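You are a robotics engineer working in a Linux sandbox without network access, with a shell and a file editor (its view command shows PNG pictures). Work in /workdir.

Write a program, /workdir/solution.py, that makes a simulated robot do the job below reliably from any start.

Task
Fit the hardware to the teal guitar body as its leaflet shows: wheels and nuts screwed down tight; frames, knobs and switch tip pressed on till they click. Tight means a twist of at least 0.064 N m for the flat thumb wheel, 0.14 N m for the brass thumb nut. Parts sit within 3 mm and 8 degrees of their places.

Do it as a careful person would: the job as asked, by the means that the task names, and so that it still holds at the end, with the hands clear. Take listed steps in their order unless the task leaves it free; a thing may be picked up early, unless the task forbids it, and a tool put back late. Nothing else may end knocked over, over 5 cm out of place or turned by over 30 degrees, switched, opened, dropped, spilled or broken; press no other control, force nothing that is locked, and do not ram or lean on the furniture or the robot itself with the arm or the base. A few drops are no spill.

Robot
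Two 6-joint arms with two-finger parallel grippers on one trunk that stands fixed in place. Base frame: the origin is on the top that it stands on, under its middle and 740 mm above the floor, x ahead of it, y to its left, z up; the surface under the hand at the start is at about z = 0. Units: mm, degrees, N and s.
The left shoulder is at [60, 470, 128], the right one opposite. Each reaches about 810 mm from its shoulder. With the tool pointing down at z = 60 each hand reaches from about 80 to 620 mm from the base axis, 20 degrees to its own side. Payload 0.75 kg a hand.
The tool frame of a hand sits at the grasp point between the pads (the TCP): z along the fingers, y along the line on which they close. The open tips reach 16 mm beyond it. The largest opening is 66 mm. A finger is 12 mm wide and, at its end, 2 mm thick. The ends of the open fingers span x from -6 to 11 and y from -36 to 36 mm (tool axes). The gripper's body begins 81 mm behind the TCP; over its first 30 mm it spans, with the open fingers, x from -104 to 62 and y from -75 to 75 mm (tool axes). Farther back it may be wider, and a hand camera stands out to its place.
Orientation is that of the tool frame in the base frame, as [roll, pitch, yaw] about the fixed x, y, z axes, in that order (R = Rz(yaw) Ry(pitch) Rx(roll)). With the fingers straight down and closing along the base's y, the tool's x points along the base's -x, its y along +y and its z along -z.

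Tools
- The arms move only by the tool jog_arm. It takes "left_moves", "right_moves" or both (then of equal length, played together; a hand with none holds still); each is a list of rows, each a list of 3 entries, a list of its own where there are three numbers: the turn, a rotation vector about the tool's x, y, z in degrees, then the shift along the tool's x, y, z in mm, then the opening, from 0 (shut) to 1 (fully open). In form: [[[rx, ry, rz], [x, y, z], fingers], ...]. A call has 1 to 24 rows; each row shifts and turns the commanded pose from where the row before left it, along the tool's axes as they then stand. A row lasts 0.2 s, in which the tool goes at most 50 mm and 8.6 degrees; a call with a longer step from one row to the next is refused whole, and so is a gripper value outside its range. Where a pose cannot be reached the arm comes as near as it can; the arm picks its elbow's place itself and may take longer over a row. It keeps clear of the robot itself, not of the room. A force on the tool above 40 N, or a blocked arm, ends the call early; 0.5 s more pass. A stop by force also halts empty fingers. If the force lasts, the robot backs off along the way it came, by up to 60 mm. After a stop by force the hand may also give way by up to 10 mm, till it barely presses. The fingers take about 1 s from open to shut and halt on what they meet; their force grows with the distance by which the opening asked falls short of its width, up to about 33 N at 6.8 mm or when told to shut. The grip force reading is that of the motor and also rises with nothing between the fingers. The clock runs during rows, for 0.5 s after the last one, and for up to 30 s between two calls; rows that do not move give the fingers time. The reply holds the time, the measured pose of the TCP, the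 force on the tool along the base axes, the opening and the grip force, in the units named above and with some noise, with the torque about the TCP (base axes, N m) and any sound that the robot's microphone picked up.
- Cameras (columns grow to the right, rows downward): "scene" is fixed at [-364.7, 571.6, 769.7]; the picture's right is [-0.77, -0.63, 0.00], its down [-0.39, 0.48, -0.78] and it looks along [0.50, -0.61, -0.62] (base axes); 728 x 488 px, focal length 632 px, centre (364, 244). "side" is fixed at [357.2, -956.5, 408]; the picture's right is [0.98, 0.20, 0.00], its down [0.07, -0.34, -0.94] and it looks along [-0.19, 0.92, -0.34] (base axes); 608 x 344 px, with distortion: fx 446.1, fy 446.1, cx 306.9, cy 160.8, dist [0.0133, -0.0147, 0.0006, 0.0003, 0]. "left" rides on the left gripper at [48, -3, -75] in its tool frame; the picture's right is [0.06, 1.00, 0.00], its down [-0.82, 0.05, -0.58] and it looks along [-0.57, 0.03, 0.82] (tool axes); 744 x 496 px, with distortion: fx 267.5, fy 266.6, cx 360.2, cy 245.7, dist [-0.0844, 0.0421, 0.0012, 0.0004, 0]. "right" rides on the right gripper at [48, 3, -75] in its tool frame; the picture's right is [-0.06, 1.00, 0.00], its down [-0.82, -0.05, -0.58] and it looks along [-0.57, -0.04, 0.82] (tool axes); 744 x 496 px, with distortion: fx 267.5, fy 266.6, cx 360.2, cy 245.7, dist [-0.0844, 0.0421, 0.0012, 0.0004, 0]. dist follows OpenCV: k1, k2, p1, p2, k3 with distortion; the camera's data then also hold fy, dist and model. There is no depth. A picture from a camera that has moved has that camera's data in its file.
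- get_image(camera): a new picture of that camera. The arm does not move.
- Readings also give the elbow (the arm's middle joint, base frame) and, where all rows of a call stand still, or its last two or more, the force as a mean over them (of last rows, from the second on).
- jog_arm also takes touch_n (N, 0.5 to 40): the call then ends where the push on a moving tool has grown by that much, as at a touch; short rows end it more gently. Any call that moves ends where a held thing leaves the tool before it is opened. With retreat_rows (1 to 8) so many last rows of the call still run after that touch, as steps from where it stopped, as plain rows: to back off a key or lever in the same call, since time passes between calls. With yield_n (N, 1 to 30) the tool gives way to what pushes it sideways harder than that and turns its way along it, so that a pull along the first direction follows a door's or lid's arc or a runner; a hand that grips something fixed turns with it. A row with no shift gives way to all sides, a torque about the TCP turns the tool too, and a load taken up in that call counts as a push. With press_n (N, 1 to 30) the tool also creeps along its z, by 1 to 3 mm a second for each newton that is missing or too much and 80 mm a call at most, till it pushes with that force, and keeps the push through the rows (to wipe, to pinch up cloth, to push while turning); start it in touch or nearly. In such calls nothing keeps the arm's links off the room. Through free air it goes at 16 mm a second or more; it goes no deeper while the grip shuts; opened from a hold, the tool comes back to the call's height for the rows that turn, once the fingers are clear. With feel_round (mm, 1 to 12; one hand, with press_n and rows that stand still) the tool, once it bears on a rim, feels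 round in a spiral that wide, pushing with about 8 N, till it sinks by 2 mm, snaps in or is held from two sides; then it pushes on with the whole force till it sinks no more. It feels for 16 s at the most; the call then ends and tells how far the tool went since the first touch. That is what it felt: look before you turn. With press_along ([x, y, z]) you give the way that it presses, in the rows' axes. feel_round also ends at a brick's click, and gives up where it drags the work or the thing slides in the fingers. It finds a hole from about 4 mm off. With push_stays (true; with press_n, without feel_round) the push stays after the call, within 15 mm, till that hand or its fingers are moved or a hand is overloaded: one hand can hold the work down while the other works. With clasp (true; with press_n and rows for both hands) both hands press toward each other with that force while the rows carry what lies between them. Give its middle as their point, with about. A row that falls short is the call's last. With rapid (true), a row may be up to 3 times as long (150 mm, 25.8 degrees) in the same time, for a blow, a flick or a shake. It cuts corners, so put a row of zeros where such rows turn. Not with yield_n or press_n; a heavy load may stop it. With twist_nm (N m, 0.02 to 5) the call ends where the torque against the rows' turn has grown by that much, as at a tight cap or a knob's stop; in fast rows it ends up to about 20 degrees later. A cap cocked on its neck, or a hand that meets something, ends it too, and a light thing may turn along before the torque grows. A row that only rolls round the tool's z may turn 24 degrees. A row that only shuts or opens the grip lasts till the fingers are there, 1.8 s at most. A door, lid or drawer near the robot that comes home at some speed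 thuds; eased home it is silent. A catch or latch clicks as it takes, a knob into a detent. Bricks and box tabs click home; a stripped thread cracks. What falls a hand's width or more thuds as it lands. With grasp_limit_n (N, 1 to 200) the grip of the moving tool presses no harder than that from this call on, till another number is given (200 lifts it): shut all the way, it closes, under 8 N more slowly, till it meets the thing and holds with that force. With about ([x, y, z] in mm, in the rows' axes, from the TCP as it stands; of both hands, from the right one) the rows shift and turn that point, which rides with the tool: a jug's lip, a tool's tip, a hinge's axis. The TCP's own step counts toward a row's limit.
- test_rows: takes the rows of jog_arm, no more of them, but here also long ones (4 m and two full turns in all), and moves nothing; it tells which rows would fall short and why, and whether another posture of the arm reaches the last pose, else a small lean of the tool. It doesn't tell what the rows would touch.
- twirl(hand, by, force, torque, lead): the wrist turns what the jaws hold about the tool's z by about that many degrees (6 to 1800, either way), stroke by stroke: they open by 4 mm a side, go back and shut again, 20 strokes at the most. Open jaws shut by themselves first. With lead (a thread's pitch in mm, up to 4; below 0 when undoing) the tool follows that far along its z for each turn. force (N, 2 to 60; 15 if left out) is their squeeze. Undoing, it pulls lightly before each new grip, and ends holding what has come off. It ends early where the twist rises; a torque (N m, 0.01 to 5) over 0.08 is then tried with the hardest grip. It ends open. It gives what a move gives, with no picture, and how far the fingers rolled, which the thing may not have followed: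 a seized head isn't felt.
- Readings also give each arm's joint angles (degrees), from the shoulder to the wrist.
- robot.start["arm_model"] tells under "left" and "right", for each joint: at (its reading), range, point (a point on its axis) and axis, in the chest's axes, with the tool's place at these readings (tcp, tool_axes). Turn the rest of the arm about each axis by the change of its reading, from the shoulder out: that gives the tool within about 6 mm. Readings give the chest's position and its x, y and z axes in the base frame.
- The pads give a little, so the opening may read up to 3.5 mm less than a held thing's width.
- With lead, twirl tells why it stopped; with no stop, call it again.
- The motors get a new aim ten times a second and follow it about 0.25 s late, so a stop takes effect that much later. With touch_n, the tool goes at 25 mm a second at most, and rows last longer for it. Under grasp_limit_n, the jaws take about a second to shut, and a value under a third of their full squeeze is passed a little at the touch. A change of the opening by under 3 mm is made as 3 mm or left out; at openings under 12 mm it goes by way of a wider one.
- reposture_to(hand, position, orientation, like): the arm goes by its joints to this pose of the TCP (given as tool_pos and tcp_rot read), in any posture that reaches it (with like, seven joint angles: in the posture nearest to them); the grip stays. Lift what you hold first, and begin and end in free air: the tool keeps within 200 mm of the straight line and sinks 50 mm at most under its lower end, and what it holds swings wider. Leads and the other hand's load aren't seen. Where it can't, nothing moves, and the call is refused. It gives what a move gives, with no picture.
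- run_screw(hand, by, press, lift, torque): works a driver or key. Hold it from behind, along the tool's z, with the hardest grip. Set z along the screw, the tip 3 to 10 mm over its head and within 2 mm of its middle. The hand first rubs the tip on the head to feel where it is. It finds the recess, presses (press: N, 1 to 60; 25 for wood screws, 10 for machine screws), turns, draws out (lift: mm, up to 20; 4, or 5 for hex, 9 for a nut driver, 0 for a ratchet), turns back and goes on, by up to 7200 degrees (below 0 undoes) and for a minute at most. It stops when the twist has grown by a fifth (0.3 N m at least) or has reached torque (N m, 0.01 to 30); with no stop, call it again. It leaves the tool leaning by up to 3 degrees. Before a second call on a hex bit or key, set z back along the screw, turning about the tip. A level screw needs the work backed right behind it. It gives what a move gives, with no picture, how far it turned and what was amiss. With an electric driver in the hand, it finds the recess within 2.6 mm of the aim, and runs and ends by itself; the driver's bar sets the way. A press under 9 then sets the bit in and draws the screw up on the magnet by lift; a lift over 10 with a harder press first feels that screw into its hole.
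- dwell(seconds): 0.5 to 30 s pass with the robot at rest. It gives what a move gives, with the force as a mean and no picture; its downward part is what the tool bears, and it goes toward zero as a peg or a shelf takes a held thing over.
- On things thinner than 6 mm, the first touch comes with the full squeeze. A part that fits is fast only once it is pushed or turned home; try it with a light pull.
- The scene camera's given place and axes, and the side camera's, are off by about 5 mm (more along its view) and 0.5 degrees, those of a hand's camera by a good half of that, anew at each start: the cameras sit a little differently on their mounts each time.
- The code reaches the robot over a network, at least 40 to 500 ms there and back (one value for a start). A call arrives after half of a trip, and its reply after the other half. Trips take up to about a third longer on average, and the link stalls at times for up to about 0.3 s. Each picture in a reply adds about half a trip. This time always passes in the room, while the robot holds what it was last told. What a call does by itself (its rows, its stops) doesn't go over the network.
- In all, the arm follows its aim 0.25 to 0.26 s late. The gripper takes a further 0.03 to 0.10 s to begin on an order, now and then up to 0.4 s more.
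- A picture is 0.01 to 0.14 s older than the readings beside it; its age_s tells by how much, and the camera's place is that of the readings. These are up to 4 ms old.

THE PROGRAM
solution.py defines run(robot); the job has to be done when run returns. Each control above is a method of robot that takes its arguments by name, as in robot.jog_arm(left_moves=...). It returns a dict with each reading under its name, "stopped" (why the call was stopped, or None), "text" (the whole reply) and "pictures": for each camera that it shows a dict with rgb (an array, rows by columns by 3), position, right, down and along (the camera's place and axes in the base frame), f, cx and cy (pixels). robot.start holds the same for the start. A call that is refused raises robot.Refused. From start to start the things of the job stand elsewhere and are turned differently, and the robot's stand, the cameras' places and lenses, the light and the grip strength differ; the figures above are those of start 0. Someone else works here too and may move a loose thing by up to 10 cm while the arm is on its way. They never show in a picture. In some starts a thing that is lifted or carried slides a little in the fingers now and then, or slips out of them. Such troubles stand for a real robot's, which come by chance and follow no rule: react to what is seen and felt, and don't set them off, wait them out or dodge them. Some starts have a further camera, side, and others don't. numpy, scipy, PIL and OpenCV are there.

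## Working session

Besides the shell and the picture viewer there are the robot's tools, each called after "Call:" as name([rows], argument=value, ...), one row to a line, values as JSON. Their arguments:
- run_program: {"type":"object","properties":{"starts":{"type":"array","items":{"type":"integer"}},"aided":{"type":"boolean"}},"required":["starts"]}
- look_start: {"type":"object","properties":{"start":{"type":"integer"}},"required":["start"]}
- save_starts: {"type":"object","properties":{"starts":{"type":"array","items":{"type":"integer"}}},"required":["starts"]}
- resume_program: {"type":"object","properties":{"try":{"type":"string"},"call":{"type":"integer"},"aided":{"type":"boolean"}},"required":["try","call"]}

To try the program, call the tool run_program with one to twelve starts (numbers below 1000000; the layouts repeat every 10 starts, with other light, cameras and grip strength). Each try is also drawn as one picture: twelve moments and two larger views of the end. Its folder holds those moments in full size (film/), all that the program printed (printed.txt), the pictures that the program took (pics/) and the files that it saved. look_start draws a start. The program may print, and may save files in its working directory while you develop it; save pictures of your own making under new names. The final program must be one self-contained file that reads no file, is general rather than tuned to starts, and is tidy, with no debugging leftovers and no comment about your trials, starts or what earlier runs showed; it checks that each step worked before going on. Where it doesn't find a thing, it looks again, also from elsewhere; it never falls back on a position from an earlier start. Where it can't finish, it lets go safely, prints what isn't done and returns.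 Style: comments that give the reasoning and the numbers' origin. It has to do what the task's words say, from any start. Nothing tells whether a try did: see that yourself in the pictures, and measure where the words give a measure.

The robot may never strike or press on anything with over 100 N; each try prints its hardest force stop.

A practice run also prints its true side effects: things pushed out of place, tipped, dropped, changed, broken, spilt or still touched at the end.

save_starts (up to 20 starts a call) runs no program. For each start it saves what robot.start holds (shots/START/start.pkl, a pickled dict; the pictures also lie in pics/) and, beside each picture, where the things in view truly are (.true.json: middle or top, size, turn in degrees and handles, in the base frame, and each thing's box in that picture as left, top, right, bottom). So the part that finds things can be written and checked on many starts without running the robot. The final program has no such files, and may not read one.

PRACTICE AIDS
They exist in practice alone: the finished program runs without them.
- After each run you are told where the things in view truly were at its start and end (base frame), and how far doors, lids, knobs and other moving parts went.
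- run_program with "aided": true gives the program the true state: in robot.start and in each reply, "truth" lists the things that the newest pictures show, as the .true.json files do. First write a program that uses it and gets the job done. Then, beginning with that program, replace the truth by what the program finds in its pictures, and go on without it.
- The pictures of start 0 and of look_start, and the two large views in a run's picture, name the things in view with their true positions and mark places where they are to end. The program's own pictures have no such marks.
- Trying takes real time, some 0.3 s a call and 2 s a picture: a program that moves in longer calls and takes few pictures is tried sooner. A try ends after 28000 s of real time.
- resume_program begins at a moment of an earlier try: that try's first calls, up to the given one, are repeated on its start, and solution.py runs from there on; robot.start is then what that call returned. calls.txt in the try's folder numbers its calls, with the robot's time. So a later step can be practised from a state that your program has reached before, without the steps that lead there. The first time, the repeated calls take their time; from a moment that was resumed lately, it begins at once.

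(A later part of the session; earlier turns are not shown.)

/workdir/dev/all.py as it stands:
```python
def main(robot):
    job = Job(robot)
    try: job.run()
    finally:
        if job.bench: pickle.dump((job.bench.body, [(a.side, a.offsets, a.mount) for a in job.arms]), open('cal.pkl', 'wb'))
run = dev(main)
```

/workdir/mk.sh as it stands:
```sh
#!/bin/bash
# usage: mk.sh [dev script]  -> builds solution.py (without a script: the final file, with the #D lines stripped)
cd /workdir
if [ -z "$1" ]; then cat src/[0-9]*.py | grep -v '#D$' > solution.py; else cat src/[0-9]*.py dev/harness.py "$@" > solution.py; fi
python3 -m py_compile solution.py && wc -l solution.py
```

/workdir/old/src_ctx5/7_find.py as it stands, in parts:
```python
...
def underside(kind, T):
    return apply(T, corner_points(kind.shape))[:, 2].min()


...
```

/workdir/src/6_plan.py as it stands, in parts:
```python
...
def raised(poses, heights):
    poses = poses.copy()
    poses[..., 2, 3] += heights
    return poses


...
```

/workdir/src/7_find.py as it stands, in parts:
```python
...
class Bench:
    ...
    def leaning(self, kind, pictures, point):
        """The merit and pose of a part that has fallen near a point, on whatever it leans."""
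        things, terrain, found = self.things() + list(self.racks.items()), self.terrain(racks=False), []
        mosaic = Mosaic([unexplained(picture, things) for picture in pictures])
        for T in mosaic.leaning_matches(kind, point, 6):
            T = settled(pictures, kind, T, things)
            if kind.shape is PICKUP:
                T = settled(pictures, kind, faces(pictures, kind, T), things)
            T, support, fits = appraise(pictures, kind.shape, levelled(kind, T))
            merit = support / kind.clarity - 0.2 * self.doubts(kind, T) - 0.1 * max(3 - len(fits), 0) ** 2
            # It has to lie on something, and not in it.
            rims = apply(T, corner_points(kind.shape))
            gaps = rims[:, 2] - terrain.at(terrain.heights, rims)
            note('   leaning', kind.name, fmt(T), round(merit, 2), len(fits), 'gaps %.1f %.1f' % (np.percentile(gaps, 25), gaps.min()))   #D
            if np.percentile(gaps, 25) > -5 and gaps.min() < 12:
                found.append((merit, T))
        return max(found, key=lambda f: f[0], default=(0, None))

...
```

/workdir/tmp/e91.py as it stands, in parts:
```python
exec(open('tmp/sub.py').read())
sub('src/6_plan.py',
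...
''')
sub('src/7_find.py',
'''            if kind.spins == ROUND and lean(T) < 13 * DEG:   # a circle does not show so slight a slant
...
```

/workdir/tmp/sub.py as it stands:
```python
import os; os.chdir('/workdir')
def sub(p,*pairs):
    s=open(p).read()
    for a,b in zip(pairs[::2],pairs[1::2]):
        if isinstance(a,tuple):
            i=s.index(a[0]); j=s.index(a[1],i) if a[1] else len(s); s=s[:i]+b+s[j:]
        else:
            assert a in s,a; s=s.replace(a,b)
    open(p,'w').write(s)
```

```bash
cd /workdir && awk '/===== 7/{f=1} /===== 8/{f=0} f' runs/044_start221/notes.txt | grep -v "rack" | cut -c1-190 | head -50; echo; awk '/===== 7/{f=1} /===== 8/{f=0} f' runs/044_start227/notes.txt | grep -v "rack\|  body\|in hand\|lower " | cut -c1-190 | head -60
```

```text
[568] ===== 7 bridge  
[570] plan bridge right 4.1 (139.6 -21.2 -0.2|0.0 -0.0 168.4) tool (140.2 -23.5 20.6|-0.0 -25.0 105.4) shove (139.6 -161.2 -0.2|0.0 -0.0 168.4)
[572] spot (-1.40 -0.04 -0.12|0.20 -0.07 -0.23) z -0.5 0.77 178 T[135.0, -21.0] yaw 168.0 tilt 0 z [0.0, 14.0]
[575] spot (0.28 -0.50 -0.04|0.29 -0.31 0.14) z -0.8 0.72 161 T[135.0, -21.0] yaw 168.0 tilt 0 z [0.0, 14.0]
[590]    leaning bridge (140.5 -20.8 -1.5|-0.1 0.5 168.3) 0.89 4 gaps -1.5 -1.6
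[590]    leaning bridge (12.6 4.4 5.6|-7.3 9.6 2.2) 0.26 1 gaps -74.2 -495.8
[590]    leaning bridge (6.0 5.6 -1.6|7.5 16.5 8.2) -0.02 1 gaps -490.3 -505.4
[590]    leaning bridge (14.4 2.7 11.3|-8.8 19.7 0.8) 0.08 1 gaps -68.4 -489.1
[590]    leaning bridge (-10.3 5.3 7.2|-12.3 35.4 -2.2) -0.9 0 gaps -488.7 -500.7
[590]    leaning bridge (139.7 -20.6 -1.4|-0.0 -3.6 168.3) 0.81 4 gaps -1.3 -1.8
[590]    cand bridge (140.3 -20.8 -0.7|0.0 -0.0 168.3) 1.09 0.0 0.4 4
[590] seek bridge ['(140.3 -20.8 -0.7|0.0 -0.0 168.3)'] T[135.0, -21.0] yaw 168.0 tilt 0 z [0.0, 14.0]
[592] plan bridge right 3.8 (140.3 -20.8 -0.7|0.0 -0.0 168.3) tool (141.3 -29.5 17.0|0.0 30.0 -83.7) shove (140.3 -160.8 -0.7|0.0 -0.0 168.3)
[594] spot (-0.38 0.23 -0.56|0.12 0.00 -0.05) z -1.3 1.1 128 T[135.0, -21.0] yaw 168.0 tilt 0 z [0.0, 14.0]
[597] spot (0.13 0.14 -0.42|0.02 0.03 0.01) z -1.8 1.09 128 T[135.0, -21.0] yaw 168.0 tilt 0 z [0.0, 14.0]
[601] at grip [-0.49  0.65  0.03]
[602] shut 12.9 [ 2.78  0.93 -0.09]
[603] shoved [-1.55  0.31 -0.75] [-1.9 -0.4  3.6] 12.9
[621]    leaning bridge (142.7 -160.5 -1.9|0.0 -8.9 6.8) 1.07 4 gaps -1.9 -3.0
[621]    leaning bridge (148.3 -160.1 3.6|-7.2 -41.5 10.1) 0.47 4 gaps 3.2 -4.9
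[621]    leaning bridge (6.5 -48.6 56.5|-9.2 41.4 90.0) -0.11 1 gaps -11.7 -25.5
[621]    leaning bridge (6.4 -29.8 42.0|-22.6 -35.0 98.1) -0.03 1 gaps -43.7 -469.3
[621]    leaning bridge (15.9 -40.2 45.2|1.6 9.7 92.4) 0.08 1 gaps -20.5 -31.6
[621]    leaning bridge (10.4 -54.0 66.4|-15.8 34.4 79.7) -0.06 1 gaps 57.3 -17.2
[621]    cand bridge (140.9 -160.8 -0.8|-0.0 -0.0 6.8) 0.85 0.0 0.3 4
[621] seek bridge ['(142.7 -160.5 -1.9|0.0 -8.9 6.8)'] T[134.0, -160.0] yaw -174.0 tilt 0 z [0.0, 14.0]
[681] TROUBLE it lies where no hand can take it
[683] ===== 7 bridge  
[698]    leaning bridge (142.3 -160.6 -2.1|0.1 -7.2 6.8) 0.86 4 gaps -2.1 -3.0
[698]    leaning bridge (7.9 -49.5 58.1|-13.6 38.2 84.7) -0.14 1 gaps -6.9 -25.3
[698]    leaning bridge (142.3 -160.6 -2.1|0.1 -7.1 6.8) 0.86 4 gaps -2.0 -3.0
[698]    leaning bridge (5.0 -30.3 42.3|-22.4 -34.9 96.5) -0.04 1 gaps -43.3 -467.2
[698]    leaning bridge (16.0 -35.3 42.8|20.5 -5.1 104.5) 0.04 1 gaps -25.7 -43.0
[698]    leaning bridge (9.7 -66.0 58.5|-15.4 39.5 81.4) -0.2 1 gaps 56.5 45.3
[698]    cand bridge (140.8 -160.9 -0.9|0.0 0.2 6.8) 0.9 0.0 0.4 4
[698] seek bridge ['(140.8 -160.9 -0.9|0.0 0.2 6.8)'] T[134.0, -160.0] yaw -174.0 tilt 0 z [0.0, 14.0]
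[699] plan bridge right 0.7 (140.8 -160.9 -0.9|0.0 0.2 6.8) tool (141.4 -164.9 18.8|-0.2 5.0 -83.2) fit 
[701] spot (-0.43 -0.04 -0.60|0.00 -0.00 0.07) z -1.6 0.92 128 T[134.0, -160.0] yaw -174.0 tilt 0 z [0.0, 14.0]
[704] spot (0.17 0.24 -0.22|0.22 0.00 -0.23) z -1.9 0.9 127 T[134.0, -160.0] yaw -174.0 tilt 0 z [0.0, 14.0]
[708] at grip [-0.13  0.28 -0.24]
[709] shut 12.9 [-0.37  0.49 -0.43]
[713] DROP (255.5 -109.6 126.9|-0.3 3.4 -34.4) T[111.0, -161.0] yaw 5.0 tilt 90 z [0.0, 14.0]
[713] TROUBLE dropped
[713] FAILED dropped

[609] ===== 7 bridge  
[610] plan bridge right 0.0 (257.7 -283.0 -0.3|0.1 0.2 80.9) tool (260.8 -283.4 19.4|-0.2 0.1 -9.1) fit 
[612] spot (-1.26 0.64 -1.33|0.06 0.00 0.01) z -1.7 1.18 133 T[254.0, -284.0] yaw -100.0 tilt 0 z [0.0, 14.0]
[615] spot (-0.00 -0.08 -0.39|0.24 0.00 0.00) z -2.2 1.13 127 T[254.0, -284.0] yaw -100.0 tilt 0 z [0.0, 14.0]
[619] at grip [-0.02  0.89 -0.14]
[620] shut 13.0 [-1.45  0.61 -0.57]
[624] DROP (260.3 -282.5 110.0|-0.4 -0.0 -8.7) T[241.0, -377.0] yaw 75.0 tilt 90 z [0.0, 14.0]
[624] TROUBLE dropped
[628] ===== 7 bridge  
[643]    leaning bridge (248.5 -370.4 7.3|0.9 -31.3 75.0) 0.62 3 gaps 7.0 0.5
[643]    leaning bridge (246.4 -378.5 0.5|0.1 17.0 75.8) 0.85 3 gaps -0.5 -13.9
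[643]    leaning bridge (243.5 -364.0 14.7|-28.0 -14.0 102.2) 0.46 4 gaps 8.1 -20.1
[643]    leaning bridge (248.6 -362.8 2.0|14.0 -37.4 63.8) 0.45 3 gaps 0.4 -10.4
[643]    leaning bridge (248.1 -371.6 5.4|-1.5 -20.7 77.0) 0.65 3 gaps 4.8 -1.0
[643]    leaning bridge (243.6 -387.8 -0.9|2.2 34.9 92.2) 0.25 3 gaps -4.4 -19.6
[643]    gone black knob (194.6 -379.4 0.2|-0.1 -0.0 0.0) 0.21
[643]    cand black knob (185.1 -399.1 0.2|-0.3 0.1 0.0) 1.15 0.13 0.5 4
[643] seek bridge ['(246.4 -378.5 0.5|0.1 17.0 75.8)'] T[241.0, -377.0] yaw 75.0 tilt 90 z [0.0, 14.0]
[644] plan bridge right 3.7 (246.4 -378.5 0.5|0.1 17.0 75.8) tool (250.8 -373.6 22.6|-17.0 0.1 -14.2) fit 
[646] spot (-0.79 0.05 0.34|0.34 0.64 0.12) z -1.5 0.85 166 T[241.0, -377.0] yaw 75.0 tilt 90 z [0.0, 14.0]
[649] spot (0.12 0.02 -0.16|0.35 0.00 0.02) z -1.8 0.67 133 T[241.0, -377.0] yaw 75.0 tilt 90 z [0.0, 14.0]
[664]    leaning bridge (244.4 -384.2 2.3|0.0 45.4 75.9) 0.29 4 gaps 2.6 -2.6
[664]    leaning bridge (248.7 -369.6 9.2|-1.5 -37.9 76.8) 0.38 4 gaps 9.4 4.1
[664]    leaning bridge (381.5 -229.7 12.2|-38.5 28.4 24.1) 0.3 3 gaps 2.6 -49.1
[664]    leaning bridge (304.0 -244.5 17.3|37.8 25.4 159.6) 0.28 3 gaps 7.5 -43.7
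[664]    leaning bridge (369.8 -231.7 16.1|-35.6 26.5 31.5) 0.22 3 gaps 7.2 -43.4
[664]    leaning bridge (125.5 -496.1 17.2|37.3 -29.0 91.7) -0.34 1 gaps -257.6 -281.4
[664]    cand bridge (450.9 -503.9 -0.1|-0.0 -0.2 178.5) 0.72 0.5 1.2 3
[664] seek bridge ['(450.9 -503.9 -0.1|-0.0 -0.2 178.5)'] T[241.0, -377.0] yaw 75.0 tilt 90 z [0.0, 14.0]
[665] plan bridge right 0.1 (450.9 -503.9 -0.1|-0.0 -0.2 178.5) tool (451.0 -500.9 19.6|0.2 -0.0 88.5) fit 
[667] spot (9.19 -7.93 0.09|-0.01 -0.00 0.40) z -0.0 0.09 175 T[241.0, -377.0] yaw 75.0 tilt 90 z [0.0, 14.0]
[682]    leaning bridge (433.2 -282.7 27.4|34.1 24.1 144.0) 0.11 1 gaps 18.9 2.4
[682]    leaning bridge (423.3 -313.0 55.9|-35.3 28.8 34.9) 0.14 1 gaps 44.0 30.8
[682]    leaning bridge (432.9 -295.2 39.1|34.7 28.9 144.2) 0.03 1 gaps 30.8 14.4
[682]    leaning bridge (413.9 -279.8 24.4|-32.3 29.5 39.0) 0.04 1 gaps 16.9 1.1
[682]    leaning bridge (416.6 -293.4 36.0|-36.3 33.2 33.1) 0.1 1 gaps 27.4 11.0
[682]    leaning bridge (415.7 -300.5 43.6|-36.0 27.8 33.5) 0.16 1 gaps 34.6 18.0
[682] seek bridge [] T[241.0, -377.0] yaw 75.0 tilt 90 z [0.0, 14.0]
[697]    leaning bridge (446.8 -248.7 -6.0|-1.2 48.1 89.1) 0.47 3 gaps -5.9 -11.7
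[697]    leaning bridge (445.1 -262.0 9.7|0.2 28.2 91.0) 0.26 2 gaps 9.9 6.4
[697]    leaning bridge (420.0 -269.5 13.8|37.4 27.3 149.4) 0.19 2 gaps 4.4 -12.7
[697]    leaning bridge (413.9 -292.1 36.4|-34.9 26.4 33.8) 0.17 2 gaps 27.6 11.2
[697]    leaning bridge (427.7 -462.4 1.2|-13.0 1.7 100.8) 0.63 4 gaps -4.0 -15.1
[697]    leaning bridge (418.3 -313.3 56.1|-35.4 28.7 34.7) 0.18 2 gaps 44.7 30.9
[697] seek bridge [] T[241.0, -377.0] yaw 75.0 tilt 90 z [0.0, 14.0]
[792] seek bridge [] T[241.0, -377.0] yaw 75.0 tilt 90 z [0.0, 14.0]
[872]    cand bridge (247.3 -375.7 0.2|-0.0 0.1 75.7) 0.59 0.0 0.4 2
[872] seek bridge ['(247.3 -375.7 0.2|-0.0 0.1 75.7)'] T[241.0, -377.0] yaw 75.0 tilt 90 z [0.0, 14.0]
[873] plan bridge right 0.4 (247.3 -375.7 0.2|-0.0 0.1 75.7) tool (244.4 -374.9 19.9|0.1 0.0 165.7) fit 
[875] spot (1.41 0.07 0.27|0.27 0.02 -0.24) z 0.3 0.58 127 T[241.0, -377.0] yaw 75.0 tilt 90 z [0.0, 14.0]
[878] spot (0.08 0.11 0.10|0.32 0.02 0.04) z 0.1 0.6 127 T[241.0, -377.0] yaw 75.0 tilt 90 z [0.0, 14.0]
[882] at grip [ 0.16 -0.06  0.3 ]
[883] shut 12.8 [-0.32 -0.95 -0.87]
[900] put down (330.0 -300.0 0.0|0.0 0.0 -60.0) sunk -0.3 True
[903] TROUBLE it has turned in the fingers
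[905] ===== 7 bridge  
[906] plan bridge right 0.1 (329.1 -301.4 0.0|0.0 0.0 -60.0) tool (331.7 -299.9 19.7|0.0 0.0 30.0) fit 
[908] spot (0.16 -2.32 1.23|0.21 0.00 -0.55) z 1.1 0.64 127 T[322.0, -306.0] yaw -61.0 tilt 90 z [0.0, 14.0]
[923]    leaning bridge (322.2 -294.8 1.8|0.2 -41.7 119.3) 0.31 4 gaps 2.1 -2.8
[923]    leaning bridge (328.8 -306.5 -2.3|-0.9 30.9 118.8) 0.28 4 gaps -2.2 -6.4
```

```bash
cd /workdir && cat > tmp/e92.py <<'EOF'
exec(open('tmp/sub.py').read())
sub('src/7_find.py',
'''                found.append((merit, T))
        return max(found''','''                found.append((merit, raised(T, max(-underside(kind, T), 0))))
        return max(found''')
EOF
python3 tmp/e92.py && ./mk.sh dev/all.py
```

```text
2740 solution.py
```

Call:
run_program(starts=[230,231,232,233,235,236,237,238])

```text
start 230: the program ran to its end; ended at 1391 s after 1121 calls; force stops 0; side effects: none; picture: runs/045_start230/film.png
truly, at the start (base frame, mm): silver pickup middle [85.0, 195.0, 17.0], turned 68.0 degrees; black pickup middle [299.0, 231.0, 17.0], turned -29.0 degrees; silver bridge middle [535.0, -346.0, 7.0], turned 93.0 degrees; black tailpiece middle [77.0, -309.0, 6.0], turned -106.0 degrees; black switch ring middle [432.0, 236.0, 16.0], turned -91.0 degrees; white pickguard middle [432.0, 341.0, 16.0], turned -91.0 degrees; cream pickup frame middle [195.0, 278.0, 5.0], turned -61.0 degrees; cream pickup frame middle [315.0, 328.0, 5.0], turned -68.0 degrees; flat thumb wheel middle [363.0, -298.0, 15.0], turned -94.0 degrees; brass thumb nut middle [266.0, -422.0, 6.0], turned -98.0 degrees; flat thumb wheel middle [418.0, -302.0, 15.0], turned -94.0 degrees; brass thumb nut middle [332.0, -426.0, 12.0], turned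 137.0 degrees; gold guitar knob middle [191.0, -454.0, 8.0], turned -104.0 degrees; gold guitar knob middle [245.0, -258.0, 8.0], turned -179.0 degrees; black guitar knob middle [138.0, -103.0, 8.0], turned 57.0 degrees; black guitar knob middle [520.0, -270.0, 8.0], turned 73.0 degrees
truly, at the end (base frame, mm): silver pickup middle [337.0, 25.0, 41.0], turned -91.0 degrees; black pickup middle [336.0, -61.0, 41.0], turned -91.0 degrees; silver bridge middle [335.0, -108.0, 59.0], turned 89.0 degrees; black tailpiece middle [334.0, -156.0, 51.0], turned -91.0 degrees; black switch ring middle [428.0, 94.0, 44.0], turned -48.0 degrees; white pickguard middle [262.0, 41.0, 51.0], turned -91.0 degrees; cream pickup frame middle [336.0, -61.0, 47.0], turned 90.0 degrees; cream pickup frame middle [338.0, 25.0, 47.0], turned -91.0 degrees; flat thumb wheel middle [372.0, -108.0, 49.0], turned -79.0 degrees; brass thumb nut middle [376.0, -156.0, 63.0], turned -88.0 degrees; flat thumb wheel middle [298.0, -107.0, 49.0], turned -51.0 degrees; brass thumb nut middle [294.0, -155.0, 63.0], turned 151.0 degrees; gold guitar knob middle [226.0, -95.0, 52.0], turned -4.0 degrees; gold guitar knob middle [246.0, -50.0, 52.0], turned -180.0 degrees; black guitar knob middle [251.0, -190.0, 52.0], turned -170.0 degrees; black guitar knob middle [228.0, -145.0, 52.0], turned 124.0 degrees

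start 231: the program ran to its end; ended at 2067 s after 1224 calls; force stops 0; side effects: none; picture: runs/045_start231/film.png
truly, at the start (base frame, mm): silver pickup middle [317.0, 229.0, 17.0], turned -28.0 degrees; black pickup middle [203.0, 268.0, 17.0], turned -9.0 degrees; silver bridge middle [135.0, -20.0, 7.0], turned 168.0 degrees; black tailpiece middle [255.0, -274.0, 6.0], turned -74.0 degrees; black switch ring middle [450.0, 240.0, 16.0], turned -90.0 degrees; white pickguard middle [448.0, 345.0, 16.0], turned -90.0 degrees; cream pickup frame middle [558.0, 315.0, 5.0], turned 170.0 degrees; cream pickup frame middle [293.0, 336.0, 5.0], turned -142.0 degrees; flat thumb wheel middle [355.0, -311.0, 15.0], turned -92.0 degrees; brass thumb nut middle [544.0, -246.0, 6.0], turned -36.0 degrees; flat thumb wheel middle [410.0, -313.0, 15.0], turned -92.0 degrees; brass thumb nut middle [72.0, -254.0, 6.0], turned 99.0 degrees; gold guitar knob middle [604.0, -350.0, 8.0], turned -155.0 degrees; gold guitar knob middle [47.0, -192.0, 8.0], turned -124.0 degrees; black guitar knob middle [133.0, -267.0, 8.0], turned -155.0 degrees; black guitar knob middle [521.0, -364.0, 8.0], turned -93.0 degrees
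truly, at the end (base frame, mm): silver pickup middle [339.0, 27.0, 41.0], turned 89.0 degrees; black pickup middle [338.0, -60.0, 41.0], turned -90.0 degrees; silver bridge middle [337.0, -106.0, 59.0], turned -90.0 degrees; black tailpiece middle [336.0, -154.0, 51.0], turned 89.0 degrees; black switch ring middle [429.0, 96.0, 44.0], turned -45.0 degrees; white pickguard middle [263.0, 42.0, 51.0], turned -92.0 degrees; cream pickup frame middle [338.0, -60.0, 47.0], turned -89.0 degrees; cream pickup frame middle [339.0, 26.0, 47.0], turned -91.0 degrees; flat thumb wheel middle [374.0, -106.0, 49.0], turned -75.0 degrees; brass thumb nut middle [378.0, -154.0, 63.0], turned 39.0 degrees; flat thumb wheel middle [300.0, -105.0, 49.0], turned -53.0 degrees; brass thumb nut middle [296.0, -153.0, 63.0], turned 38.0 degrees; gold guitar knob middle [248.0, -48.0, 52.0], turned 25.0 degrees; gold guitar knob middle [227.0, -94.0, 52.0], turned -123.0 degrees; black guitar knob middle [253.0, -189.0, 52.0], turned -112.0 degrees; black guitar knob middle [230.0, -143.0, 52.0], turned -3.0 degrees

start 232: the program ran to its end; ended at 1736 s after 1056 calls; force stops 0; side effects: none; picture: runs/045_start232/film.png
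truly, at the start (base frame, mm): silver pickup middle [120.0, 267.0, 17.0], turned -97.0 degrees; black pickup middle [390.0, 264.0, 17.0], turned 2.0 degrees; silver bridge middle [71.0, -316.0, 7.0], turned -71.0 degrees; black tailpiece middle [250.0, -329.0, 6.0], turned -86.0 degrees; black switch ring middle [496.0, 251.0, 16.0], turned -88.0 degrees; white pickguard middle [489.0, 356.0, 16.0], turned -88.0 degrees; cream pickup frame middle [109.0, -3.0, 5.0], turned -113.0 degrees; cream pickup frame middle [276.0, 237.0, 5.0], turned -67.0 degrees; flat thumb wheel middle [365.0, -305.0, 15.0], turned -90.0 degrees; brass thumb nut middle [328.0, -373.0, 6.0], turned 16.0 degrees; flat thumb wheel middle [420.0, -305.0, 15.0], turned -90.0 degrees; brass thumb nut middle [180.0, -263.0, 6.0], turned -74.0 degrees; gold guitar knob middle [521.0, -454.0, 8.0], turned 127.0 degrees; gold guitar knob middle [136.0, -186.0, 8.0], turned -154.0 degrees; black guitar knob middle [545.0, -348.0, 8.0], turned 35.0 degrees; black guitar knob middle [183.0, -383.0, 8.0], turned 148.0 degrees
truly, at the end (base frame, mm): silver pickup middle [340.0, 28.0, 41.0], turned -90.0 degrees; black pickup middle [339.0, -58.0, 41.0], turned -89.0 degrees; silver bridge middle [340.0, -104.0, 59.0], turned -89.0 degrees; black tailpiece middle [339.0, -153.0, 51.0], turned -90.0 degrees; black switch ring middle [429.0, 97.0, 44.0], turned -41.0 degrees; white pickguard middle [265.0, 42.0, 51.0], turned -90.0 degrees; cream pickup frame middle [340.0, -58.0, 47.0], turned -88.0 degrees; cream pickup frame middle [340.0, 28.0, 47.0], turned -90.0 degrees; flat thumb wheel middle [377.0, -104.0, 49.0], turned -71.0 degrees; brass thumb nut middle [381.0, -152.0, 63.0], turned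 52.0 degrees; flat thumb wheel middle [303.0, -104.0, 49.0], turned -56.0 degrees; brass thumb nut middle [299.0, -152.0, 63.0], turned -91.0 degrees; gold guitar knob middle [250.0, -48.0, 52.0], turned -128.0 degrees; gold guitar knob middle [230.0, -94.0, 52.0], turned -79.0 degrees; black guitar knob middle [233.0, -143.0, 52.0], turned 80.0 degrees; black guitar knob middle [257.0, -188.0, 52.0], turned -167.0 degrees

start 233: the program ran to its end; ended at 1465 s after 1104 calls; force stops 0; side effects: none; picture: runs/045_start233/film.png
truly, at the start (base frame, mm): silver pickup middle [136.0, 221.0, 17.0], turned -84.0 degrees; black pickup middle [259.0, 302.0, 17.0], turned -7.0 degrees; silver bridge middle [537.0, -322.0, 7.0], turned -69.0 degrees; black tailpiece middle [242.0, -353.0, 6.0], turned -96.0 degrees; black switch ring middle [434.0, 235.0, 16.0], turned -93.0 degrees; white pickguard middle [438.0, 340.0, 16.0], turned -93.0 degrees; cream pickup frame middle [345.0, 242.0, 5.0], turned -91.0 degrees; cream pickup frame middle [566.0, 279.0, 5.0], turned 84.0 degrees; flat thumb wheel middle [365.0, -305.0, 15.0], turned -90.0 degrees; brass thumb nut middle [283.0, -399.0, 6.0], turned 103.0 degrees; flat thumb wheel middle [420.0, -305.0, 15.0], turned -90.0 degrees; brass thumb nut middle [231.0, -453.0, 6.0], turned 74.0 degrees; gold guitar knob middle [133.0, -142.0, 8.0], turned 61.0 degrees; gold guitar knob middle [291.0, -302.0, 8.0], turned -88.0 degrees; black guitar knob middle [9.0, -281.0, 8.0], turned -73.0 degrees; black guitar knob middle [36.0, -175.0, 8.0], turned -143.0 degrees
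truly, at the end (base frame, mm): silver pickup middle [337.0, 25.0, 41.0], turned -92.0 degrees; black pickup middle [335.0, -61.0, 41.0], turned -91.0 degrees; silver bridge middle [334.0, -108.0, 59.0], turned -92.0 degrees; black tailpiece middle [334.0, -155.0, 51.0], turned -92.0 degrees; black switch ring middle [429.0, 93.0, 44.0], turned -50.0 degrees; white pickguard middle [263.0, 41.0, 51.0], turned -92.0 degrees; cream pickup frame middle [336.0, -61.0, 47.0], turned 89.0 degrees; cream pickup frame middle [338.0, 25.0, 47.0], turned 88.0 degrees; flat thumb wheel middle [371.0, -108.0, 49.0], turned -69.0 degrees; brass thumb nut middle [292.0, -154.0, 63.0], turned 126.0 degrees; flat thumb wheel middle [297.0, -106.0, 49.0], turned -56.0 degrees; brass thumb nut middle [374.0, -156.0, 63.0], turned 97.0 degrees; gold guitar knob middle [225.0, -95.0, 52.0], turned 148.0 degrees; gold guitar knob middle [246.0, -49.0, 52.0], turned -59.0 degrees; black guitar knob middle [249.0, -189.0, 52.0], turned -76.0 degrees; black guitar knob middle [227.0, -144.0, 52.0], turned -128.0 degrees

start 235: the program ran to its end; ended at 1544 s after 1157 calls; force stops 0; side effects: none; picture: runs/045_start235/film.png
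truly, at the start (base frame, mm): silver pickup middle [330.0, 239.0, 17.0], turned -125.0 degrees; black pickup middle [317.0, 393.0, 17.0], turned -52.0 degrees; silver bridge middle [131.0, -138.0, 7.0], turned 157.0 degrees; black tailpiece middle [515.0, -398.0, 6.0], turned 144.0 degrees; black switch ring middle [438.0, 228.0, 16.0], turned -88.0 degrees; white pickguard middle [433.0, 333.0, 16.0], turned -88.0 degrees; cream pickup frame middle [585.0, 360.0, 5.0], turned -134.0 degrees; cream pickup frame middle [147.0, 273.0, 5.0], turned 6.0 degrees; flat thumb wheel middle [365.0, -305.0, 15.0], turned -90.0 degrees; brass thumb nut middle [333.0, -442.0, 10.0], turned 66.0 degrees; flat thumb wheel middle [420.0, -305.0, 15.0], turned -90.0 degrees; brass thumb nut middle [523.0, -179.0, 6.0], turned -91.0 degrees; gold guitar knob middle [221.0, -373.0, 8.0], turned 99.0 degrees; gold guitar knob middle [154.0, -292.0, 8.0], turned 107.0 degrees; black guitar knob middle [213.0, -268.0, 8.0], turned -172.0 degrees; black guitar knob middle [261.0, -317.0, 8.0], turned 140.0 degrees
truly, at the end (base frame, mm): silver pickup middle [339.0, 25.0, 41.0], turned -91.0 degrees; black pickup middle [336.0, -61.0, 41.0], turned 90.0 degrees; silver bridge middle [336.0, -107.0, 59.0], turned 89.0 degrees; black tailpiece middle [335.0, -155.0, 51.0], turned 88.0 degrees; black switch ring middle [429.0, 94.0, 44.0], turned -44.0 degrees; white pickguard middle [262.0, 41.0, 51.0], turned -91.0 degrees; cream pickup frame middle [337.0, -61.0, 47.0], turned -89.0 degrees; cream pickup frame middle [338.0, 25.0, 47.0], turned 89.0 degrees; flat thumb wheel middle [373.0, -108.0, 49.0], turned -71.0 degrees; brass thumb nut middle [294.0, -154.0, 63.0], turned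 35.0 degrees; flat thumb wheel middle [299.0, -106.0, 49.0], turned -54.0 degrees; brass thumb nut middle [376.0, -156.0, 63.0], turned -130.0 degrees; gold guitar knob middle [226.0, -95.0, 52.0], turned 173.0 degrees; gold guitar knob middle [247.0, -49.0, 52.0], turned 149.0 degrees; black guitar knob middle [251.0, -189.0, 52.0], turned -130.0 degrees; black guitar knob middle [228.0, -144.0, 52.0], turned -147.0 degrees

start 236: the program ran to its end; ended at 2189 s after 1362 calls; force stops 0; side effects: none; picture: runs/045_start236/film.png
truly, at the start (base frame, mm): silver pickup middle [227.0, 369.0, 17.0], turned 91.0 degrees; black pickup middle [566.0, 329.0, 17.0], turned 13.0 degrees; silver bridge middle [89.0, -123.0, 7.0], turned 156.0 degrees; black tailpiece middle [322.0, -268.0, 6.0], turned -101.0 degrees; black switch ring middle [367.0, 238.0, 16.0], turned -116.0 degrees; white pickguard middle [411.0, 333.0, 16.0], turned -116.0 degrees; cream pickup frame middle [113.0, 111.0, 5.0], turned -130.0 degrees; cream pickup frame middle [69.0, 235.0, 5.0], turned -50.0 degrees; flat thumb wheel middle [362.0, -347.0, 15.0], turned -82.0 degrees; brass thumb nut middle [516.0, -291.0, 6.0], turned -20.0 degrees; flat thumb wheel middle [416.0, -339.0, 15.0], turned -82.0 degrees; brass thumb nut middle [556.0, -419.0, 6.0], turned -85.0 degrees; gold guitar knob middle [155.0, -223.0, 8.0], turned -96.0 degrees; gold guitar knob middle [285.0, -445.0, 8.0], turned -165.0 degrees; black guitar knob middle [27.0, -316.0, 8.0], turned 139.0 degrees; black guitar knob middle [267.0, -354.0, 8.0], turned -40.0 degrees
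truly, at the end (base frame, mm): silver pickup middle [338.0, 26.0, 41.0], turned 90.0 degrees; black pickup middle [338.0, -60.0, 41.0], turned 91.0 degrees; silver bridge middle [338.0, -106.0, 59.0], turned -91.0 degrees; black tailpiece middle [338.0, -155.0, 51.0], turned -90.0 degrees; black switch ring middle [428.0, 95.0, 44.0], turned -38.0 degrees; white pickguard middle [263.0, 40.0, 51.0], turned -90.0 degrees; cream pickup frame middle [338.0, -60.0, 47.0], turned 91.0 degrees; cream pickup frame middle [338.0, 26.0, 47.0], turned 91.0 degrees; flat thumb wheel middle [375.0, -106.0, 49.0], turned -67.0 degrees; brass thumb nut middle [379.0, -154.0, 63.0], turned -178.0 degrees; flat thumb wheel middle [301.0, -106.0, 49.0], turned -37.0 degrees; brass thumb nut middle [297.0, -154.0, 63.0], turned -42.0 degrees; gold guitar knob middle [248.0, -50.0, 52.0], turned -64.0 degrees; gold guitar knob middle [228.0, -96.0, 52.0], turned -105.0 degrees; black guitar knob middle [255.0, -190.0, 52.0], turned 175.0 degrees; black guitar knob middle [231.0, -145.0, 52.0], turned 5.0 degrees

start 237: the program ran to its end; ended at 1488 s after 1082 calls; force stops 0; side effects: none; picture: runs/045_start237/film.png
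truly, at the start (base frame, mm): silver pickup middle [244.0, 285.0, 17.0], turned -107.0 degrees; black pickup middle [29.0, 142.0, 17.0], turned -146.0 degrees; silver bridge middle [254.0, -284.0, 7.0], turned -100.0 degrees; black tailpiece middle [256.0, -332.0, 6.0], turned -89.0 degrees; black switch ring middle [453.0, 262.0, 16.0], turned -96.0 degrees; white pickguard middle [463.0, 366.0, 16.0], turned -96.0 degrees; cream pickup frame middle [352.0, 229.0, 5.0], turned -86.0 degrees; cream pickup frame middle [336.0, 323.0, 5.0], turned -174.0 degrees; flat thumb wheel middle [377.0, -333.0, 15.0], turned -80.0 degrees; brass thumb nut middle [72.0, -223.0, 6.0], turned 127.0 degrees; flat thumb wheel middle [432.0, -324.0, 15.0], turned -80.0 degrees; brass thumb nut middle [423.0, -446.0, 12.0], turned -120.0 degrees; gold guitar knob middle [546.0, -351.0, 8.0], turned -14.0 degrees; gold guitar knob middle [268.0, -444.0, 8.0], turned -33.0 degrees; black guitar knob middle [151.0, -120.0, 8.0], turned 11.0 degrees; black guitar knob middle [189.0, -380.0, 8.0], turned -100.0 degrees
truly, at the end (base frame, mm): silver pickup middle [340.0, 29.0, 41.0], turned -90.0 degrees; black pickup middle [340.0, -58.0, 41.0], turned 91.0 degrees; silver bridge middle [340.0, -103.0, 59.0], turned -90.0 degrees; black tailpiece middle [340.0, -152.0, 51.0], turned -91.0 degrees; black switch ring middle [430.0, 99.0, 44.0], turned -51.0 degrees; white pickguard middle [264.0, 43.0, 51.0], turned -90.0 degrees; cream pickup frame middle [340.0, 28.0, 47.0], turned -90.0 degrees; cream pickup frame middle [340.0, -58.0, 47.0], turned 92.0 degrees; flat thumb wheel middle [377.0, -104.0, 49.0], turned -69.0 degrees; brass thumb nut middle [381.0, -152.0, 63.0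], turned 176.0 degrees; flat thumb wheel middle [303.0, -104.0, 49.0], turned -53.0 degrees; brass thumb nut middle [299.0, -152.0, 63.0], turned -45.0 degrees; gold guitar knob middle [230.0, -94.0, 52.0], turned 136.0 degrees; gold guitar knob middle [250.0, -48.0, 52.0], turned 88.0 degrees; black guitar knob middle [233.0, -143.0, 52.0], turned 78.0 degrees; black guitar knob middle [257.0, -188.0, 52.0], turned -54.0 degrees

start 238: the program ran to its end; ended at 1531 s after 1219 calls; force stops 1, the hardest at 40 N; side effects: none; picture: runs/045_start238/film.png
truly, at the start (base frame, mm): silver pickup middle [96.0, 89.0, 17.0], turned -127.0 degrees; black pickup middle [95.0, 297.0, 17.0], turned -166.0 degrees; silver bridge middle [249.0, -443.0, 7.0], turned 172.0 degrees; black tailpiece middle [247.0, -293.0, 6.0], turned 143.0 degrees; black switch ring middle [516.0, 269.0, 16.0], turned -63.0 degrees; white pickguard middle [467.0, 361.0, 16.0], turned -63.0 degrees; cream pickup frame middle [262.0, 274.0, 5.0], turned -91.0 degrees; cream pickup frame middle [375.0, 326.0, 5.0], turned 6.0 degrees; flat thumb wheel middle [332.0, -317.0, 15.0], turned -87.0 degrees; brass thumb nut middle [518.0, -317.0, 6.0], turned 167.0 degrees; flat thumb wheel middle [386.0, -314.0, 15.0], turned -87.0 degrees; brass thumb nut middle [383.0, -448.0, 12.0], turned -165.0 degrees; gold guitar knob middle [27.0, -160.0, 8.0], turned 134.0 degrees; gold guitar knob middle [124.0, -153.0, 8.0], turned -51.0 degrees; black guitar knob middle [172.0, -267.0, 8.0], turned -52.0 degrees; black guitar knob middle [63.0, -291.0, 8.0], turned 115.0 degrees
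truly, at the end (base frame, mm): silver pickup middle [340.0, 27.0, 41.0], turned 90.0 degrees; black pickup middle [339.0, -59.0, 41.0], turned 90.0 degrees; silver bridge middle [338.0, -105.0, 59.0], turned 90.0 degrees; black tailpiece middle [338.0, -153.0, 51.0], turned 90.0 degrees; black switch ring middle [430.0, 97.0, 44.0], turned 131.0 degrees; white pickguard middle [264.0, 42.0, 51.0], turned -91.0 degrees; cream pickup frame middle [340.0, 27.0, 47.0], turned -90.0 degrees; cream pickup frame middle [339.0, -59.0, 47.0], turned -90.0 degrees; flat thumb wheel middle [302.0, -104.0, 49.0], turned -53.0 degrees; brass thumb nut middle [297.0, -152.0, 63.0], turned -159.0 degrees; flat thumb wheel middle [376.0, -105.0, 49.0], turned -68.0 degrees; brass thumb nut middle [379.0, -153.0, 63.0], turned -156.0 degrees; gold guitar knob middle [229.0, -94.0, 52.0], turned 75.0 degrees; gold guitar knob middle [249.0, -48.0, 52.0], turned 67.0 degrees; black guitar knob middle [231.0, -143.0, 52.0], turned -38.0 degrees; black guitar knob middle [255.0, -188.0, 52.0], turned -127.0 degrees
```

```bash
cd /workdir; cp -r src old/src_045; for s in 230 231 232 233 235 236 237 238; do echo "== $s"; cat runs/045_start$s/printed.txt | head -5; grep -h "TROUBLE\|FAILED" runs/045_start$s/notes.txt | cut -c1-160; done; grep -n "force" -B12 -A8 runs/045_start238/notes.txt | cut -c1-170 | head -60
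```

```text
== 230
[196] TROUBLE it did not go onto its place
[214] TROUBLE it has turned in the fingers
== 231
[216] TROUBLE stopped in row 1 (left hand): the held thing left the tool
[513] TROUBLE it did not go onto its place
[528] TROUBLE it did not go onto its place
[543] TROUBLE it did not go onto its place
[560] TROUBLE the grip does not suit the place
== 232
== 233
== 235
[1006] TROUBLE it did not go onto its place
== 236
[190] TROUBLE the arm cannot get there
[368] TROUBLE it has not caught its thread
[370] TROUBLE stopped in row 4 (right hand): the held thing left the tool
== 237
[966] TROUBLE it did not go onto its place
== 238
[420] TROUBLE stopped in row 4 (left hand): the force on the tool passed its limit at 40 N (the readings are from after the stop)
[1048] TROUBLE it did not go onto its place
161-[402]   pickup (0.61 0.39 -0.03|-0.03 0.02 -0.19) 0.69
162-[406] hover [0.32 0.15 4.49]
163-[407]     lower 7.0 [ 0.93 -0.63 -0.41] [ 1.1 -1.2  3.3]
164-[408]     lower 7.0 [ 0.07 -1.11 -6.42] [ 1.8 -4.7  2.5]
165-[409]     lower 7.0 [ -0.26  -0.39 -12.42] [ 0.7 -3.   2.2]
166-[412]     lower 7.0 [  0.68  -0.69 -14.93] [1.26 0.76 9.73]
167-[415]     lower 7.0 [  0.     0.1  -15.03] [ 1.01  0.29 10.5 ]
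168-[415] lowered [  0.5   -2.09 -15.03] of 15.3 
169-[416] push 12 [-0.12  0.44 -0.19] [ 4.84 -4.3  14.53] 45.8 []
170-[417] push 16 [-0.19  0.54 -0.41] [ 5.04 -1.89 17.46] 45.8 []
171-[418] push 20 [-0.33  0.44 -0.41] [ 6.81 -2.47 20.52] 45.8 []
172-[419] push 24 [-0.32  0.53 -0.36] [ 7.73 -3.14 25.67] 45.9 []
173:[420]   <  row 4: the force on the tool passed its limit at 40 N (the readings are from after the stop) [cmd=meas]
174:[420] TROUBLE stopped in row 4 (left hand): the force on the tool passed its limit at 40 N (the readings are from after the stop)
175-[424] ===== 3 pickup frame  placed
176-[428]   body (-0.65 -0.85 -0.61|-0.17 0.12 -0.06) 0.92 243
177-[428] regrip [ -0.1    1.36 -22.58] 
178-[433]   again [0.94 0.1  0.57]
179-[435] push 12 [-0.08 -0.24 -0.21] [ 1.91  3.94 13.88] 45.8 []
180-[436] push 16 [-0.09 -0.76 -0.31] [ 0.87  1.76 16.28] 45.8 []
181-[437]   <  heard: snap
182-[437] push 20 [-0.07 -0.16 -1.2 ] [-0.82 -0.96 17.82] 45.8 ['snap']
```

```bash
cd /workdir && awk -F'[][]' '$2>=480 && $2<=610' runs/045_start231/notes.txt | grep -v "lower 7\|cand\|rack\|leaning" | cut -c1-170 | head -75; echo; awk -F'[][]' '$2>=170 && $2<=250' runs/045_start230/notes.txt | grep -v "cand\|rack\|leaning" | cut -c1-170 | head -50
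```

```text
[488] seek bridge ['(142.2 -160.4 1.1|-0.1 -9.0 6.5)'] 
[489] plan bridge right 4.3 (142.2 -160.4 1.1|-0.1 -9.0 6.5) tool (140.4 -168.5 19.9|10.0 24.6 -79.3) fit 
[491] spot (0.29 -0.38 -3.76|0.05 -1.97 -0.12) z -3.5 1.13 175 
[494] spot (-0.10 -0.13 0.02|0.09 0.05 -0.00) z -3.6 1.07 128 
[499] at grip [0.28 0.19 1.13]
[500] shut 13.2 [-5.06  0.95  0.53]
[503] in hand (-0.61 -0.32 1.52|0.35 -1.24 -0.40) 0.83 106 w 13.2
[503]   body (-0.53 -0.20 -0.17|0.15 0.13 -0.14) 0.95 273
[505] in hand (-0.64 -0.32 1.52|0.35 -1.15 -0.42) 0.82 212 w 13.2
[505]   body (0.06 -0.07 -0.06|-0.02 -0.02 -0.01) 0.94 251
[507] in hand (-0.67 -0.32 1.53|0.35 -1.08 -0.43) 0.82 318 w 13.2
[507]   body (0.48 0.06 -0.17|0.01 0.02 0.01) 0.91 208
[510] hover [0.27 0.23 3.8 ]
[513] lowered [-0.2   0.11 -5.01] of 12.9 
[513] TROUBLE it did not go onto its place
[515] ===== 7 bridge held 
[517] in hand (0.15 -0.06 0.08|-0.10 -1.07 0.27) 0.82 106 w 13.2
[517]   body (-0.56 0.05 -0.39|0.12 0.13 -0.01) 0.94 310
[519] in hand (0.12 -0.03 0.11|-0.08 -1.00 0.23) 0.83 212 w 13.2
[519]   body (0.37 -0.13 0.16|0.01 -0.01 0.01) 0.95 262
[521] in hand (0.09 -0.03 0.14|-0.08 -0.95 0.21) 0.83 318 w 13.2
[521]   body (-0.20 0.15 -0.06|0.02 0.01 0.02) 0.9 215
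[523] hover [0.53 0.3  3.43]
[528] lowered [-0.24  0.54 -5.66] of 12.9 
[528] TROUBLE it did not go onto its place
[530] ===== 7 bridge held 
[532] in hand (0.30 -0.00 -0.23|-0.04 -0.93 0.18) 0.79 107 w 13.2
[532]   body (-0.03 -0.28 -0.21|0.11 0.15 -0.05) 0.94 325
[534] in hand (0.22 0.01 -0.22|-0.04 -0.75 0.15) 0.81 212 w 13.2
[534]   body (0.25 0.19 -0.16|0.04 -0.02 0.01) 0.94 262
[536] in hand (0.17 0.00 -0.18|-0.03 -0.74 0.13) 0.82 318 w 13.2
[536]   body (-0.05 0.23 0.11|-0.01 0.02 0.01) 0.91 215
[538] hover [ 0.28 -0.67  3.87]
[543] lowered [  0.99   0.21 -18.35] of 12.9 
[543] TROUBLE it did not go onto its place
[545] ===== 7 bridge held 
[546] in hand (0.21 -0.05 -0.09|0.01 -1.27 0.13) 0.82 107 w 13.2
[548] in hand (3.57 0.33 -2.47|0.15 -0.49 -0.21) 0.86 107 w 13.2
[552]     lower 3.8 [1.12 0.19 2.64] [1.2 0.5 2.5]
[553]     lower 3.8 [ 0.79 -0.04 -0.24] [ 2.  -0.4  5.7]
[555]     lower 3.8 [ 0.48  0.19 -1.65] [-0.52  0.58  9.01]
[557]     lower 3.8 [ 0.46  0.17 -1.65] [-0.89  0.28  9.58]
[557] put down (210.0 -360.0 0.0|0.0 0.0 -60.0) sunk 1.6 True
[560] TROUBLE the grip does not suit the place
[562] ===== 7 bridge  
[563] plan bridge right 0.4 (210.5 -359.8 0.0|0.0 0.0 -60.0) tool (214.0 -357.8 19.4|0.0 5.0 30.0) fit 
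[565] spot (0.32 0.15 -2.34|0.09 0.03 -0.30) z -2.4 1.11 128 
[568] spot (0.00 0.01 -0.23|0.44 0.06 0.03) z -3.0 1.13 127 
[572] at grip [0.5  0.08 0.26]
[573] shut 13.2 [ 0.28 -0.04 -0.05]
[576] in hand (0.26 0.06 -1.03|0.12 -0.56 0.16) 0.86 102 w 13.2
[576]   body (0.47 0.08 -0.47|0.05 0.15 0.09) 0.88 166
[578] in hand (0.24 0.06 -1.01|0.11 -0.51 0.16) 0.85 204 w 13.2
[578]   body (-0.09 -0.22 0.19|-0.00 -0.00 -0.00) 0.84 136
[580] in hand (0.24 0.05 -1.00|0.11 -0.53 0.15) 0.84 306 w 13.2
[580]   body (0.02 -0.04 0.09|-0.05 0.02 -0.01) 0.83 110
[582] hover [-0.67  0.6   2.97]
[588] lowered [  0.36   0.45 -14.37] of 12.9 
[592]   body (0.13 -0.34 -0.36|0.04 -0.06 -0.06) 0.84 140
[592] inspect (-0.35 -0.44 -3.12|-2.46 0.64 0.93) 1.07 159 
[592] ===== 8 thumb nut  
[594] plan thumb nut right 4.6 (79.5 -254.6 0.1|-0.0 0.0 0.0) tool (85.4 -253.0 18.5|-0.0 15.0 15.0) regrip (150.0 -180.0 0.0|0.0 0.0 -75.0)
[596] spot (-0.09 0.06 0.43|0.04 -0.00 74.99) z 0.5 0.91 65 
[599] spot (-0.48 -0.18 0.74|-0.00 0.00 74.99) z 1.2 0.92 65 
[603] at grip [ 0.43 -0.16 -0.  ]
[604] shut 17.9 [-0.11 -0.4  -0.51]
[606] in hand (-0.86 -0.11 0.42|0.00 -7.36 0.01) 0.88 42 w 17.9
[608] in hand (-0.22 -0.04 0.44|0.11 -0.28 0.05) 0.95 41 w 17.9

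[171] spot (-0.21 -0.12 0.30|-0.33 0.04 0.03) z -0.7 1.02 272 
[175] at grip [-0.23 -0.58 -0.34]
[176] shut 37.3 [-0.51 -0.59 -1.16]
[179] in hand (-0.90 -0.01 0.48|-0.49 -0.10 0.07) 0.65 250 w 37.3
[179]   body (-0.23 0.52 -0.09|0.02 0.32 0.03) 0.93 255
[181] in hand (-0.89 -0.01 0.37|-0.39 -0.23 0.08) 0.6 500 w 37.3
[181]   body (0.15 -0.07 0.26|0.05 -0.03 -0.01) 0.88 235
[183] in hand (-0.89 -0.00 0.32|-0.36 -0.36 0.05) 0.6 750 w 37.3
[183]   body (0.08 0.09 -0.21|-0.02 -0.01 0.00) 0.92 231
[187] hover [0.33 1.21 3.55]
[188]     lower 7.0 [ 2.36  0.81 -0.31] [ 2.  -6.9  3.6]
[190]     lower 7.0 [-1.43  1.18 -4.49] [ 3.62 -6.4   5.95]
[193]     lower 7.0 [ -3.77  -0.13 -11.48] [1.12 2.58 3.48]
[196]     lower 7.0 [ -0.05   0.13 -11.75] [ 4.96 -5.67 10.67]
[196] lowered [ -5.25   1.19 -11.75] of 17.7 
[196] TROUBLE it did not go onto its place
[198] ===== 1 black pickup held 
[200] in hand (0.43 0.06 -1.19|0.30 18.45 0.39) 0.67 271 w 37.3
[200]   body (-0.41 -0.17 0.18|0.03 0.33 -0.02) 0.92 243
[201] in hand (0.02 -0.03 -0.02|0.15 0.11 0.02) 0.69 271 w 37.3
[204] in hand (-0.11 0.00 -0.02|0.07 -0.13 0.01) 0.97 271 w 37.3
[208]     lower 3.5 [-0.91  0.64  2.39] [ 1.1 -0.7  1.9]
[209]     lower 3.5 [0.84 0.49 0.25] [-1.5  0.1  6.2]
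[211]     lower 3.5 [ 1.24  0.39 -0.08] [ 5.64 -1.84  6.97]
[211] put down (330.0 420.0 0.0|0.0 0.0 -90.0) sunk 0.1 True
[214] TROUBLE it has turned in the fingers
[216] ===== 1 black pickup  
[217] plan black pickup left 2.4 (331.2 420.4 0.0|0.0 0.0 -90.0) tool (338.2 420.4 37.4|-0.0 20.0 -0.0) fit 
[219] spot (-0.64 -1.19 0.30|-0.35 0.11 0.20) z 0.1 1.16 272 
[222] spot (-0.20 -0.11 0.14|-0.36 0.10 0.03) z -0.1 1.09 272 
[226] at grip [ 0.43  0.3  -0.57]
[227] shut 37.3 [ 0.13  0.12 -1.28]
[231] in hand (-0.35 -0.01 0.91|-0.23 -0.00 0.21) 0.61 250 w 37.3
[231]   body (0.03 0.02 0.18|0.05 0.32 0.01) 0.91 243
[233] in hand (-0.34 0.01 0.91|-0.16 0.06 0.16) 0.61 500 w 37.3
[233]   body (-0.02 0.13 -0.14|0.01 -0.02 0.00) 0.9 234
[235] in hand (-0.35 0.02 0.89|-0.13 -0.03 0.13) 0.62 750 w 37.3
[235]   body (0.23 -0.12 -0.07|-0.00 -0.00 -0.01) 0.92 233
[238] hover [-0.51  0.08  5.53]
[239]     lower 7.0 [-0.25 -0.54 -0.46] [ 1.  -3.3  1.8]
[241]     lower 7.0 [ -1.36   1.52 -10.32] [ 4.21 -2.57  2.48]
[242]     lower 7.0 [ -0.66  -0.03 -18.42] [  4.  -10.9   2.8]
[244]     lower 7.0 [ -0.12   0.02 -18.48] [2.18 1.25 7.04]
[244] lowered [ -2.15   1.5  -18.48] of 17.7 
[248]   body (0.01 0.27 -0.04|0.05 0.28 0.02) 0.92 249
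[248] inspect (-0.03 0.17 0.07|-1.19 -0.15 -0.02) 0.7 272 
[248] ===== 2 pickup frame  
[250] plan pickup frame left 1.0 (311.9 325.5 -0.1|-0.2 -0.0 111.7) tool (314.6 326.5 20.7|0.0 -0.2 21.7) fit 
```

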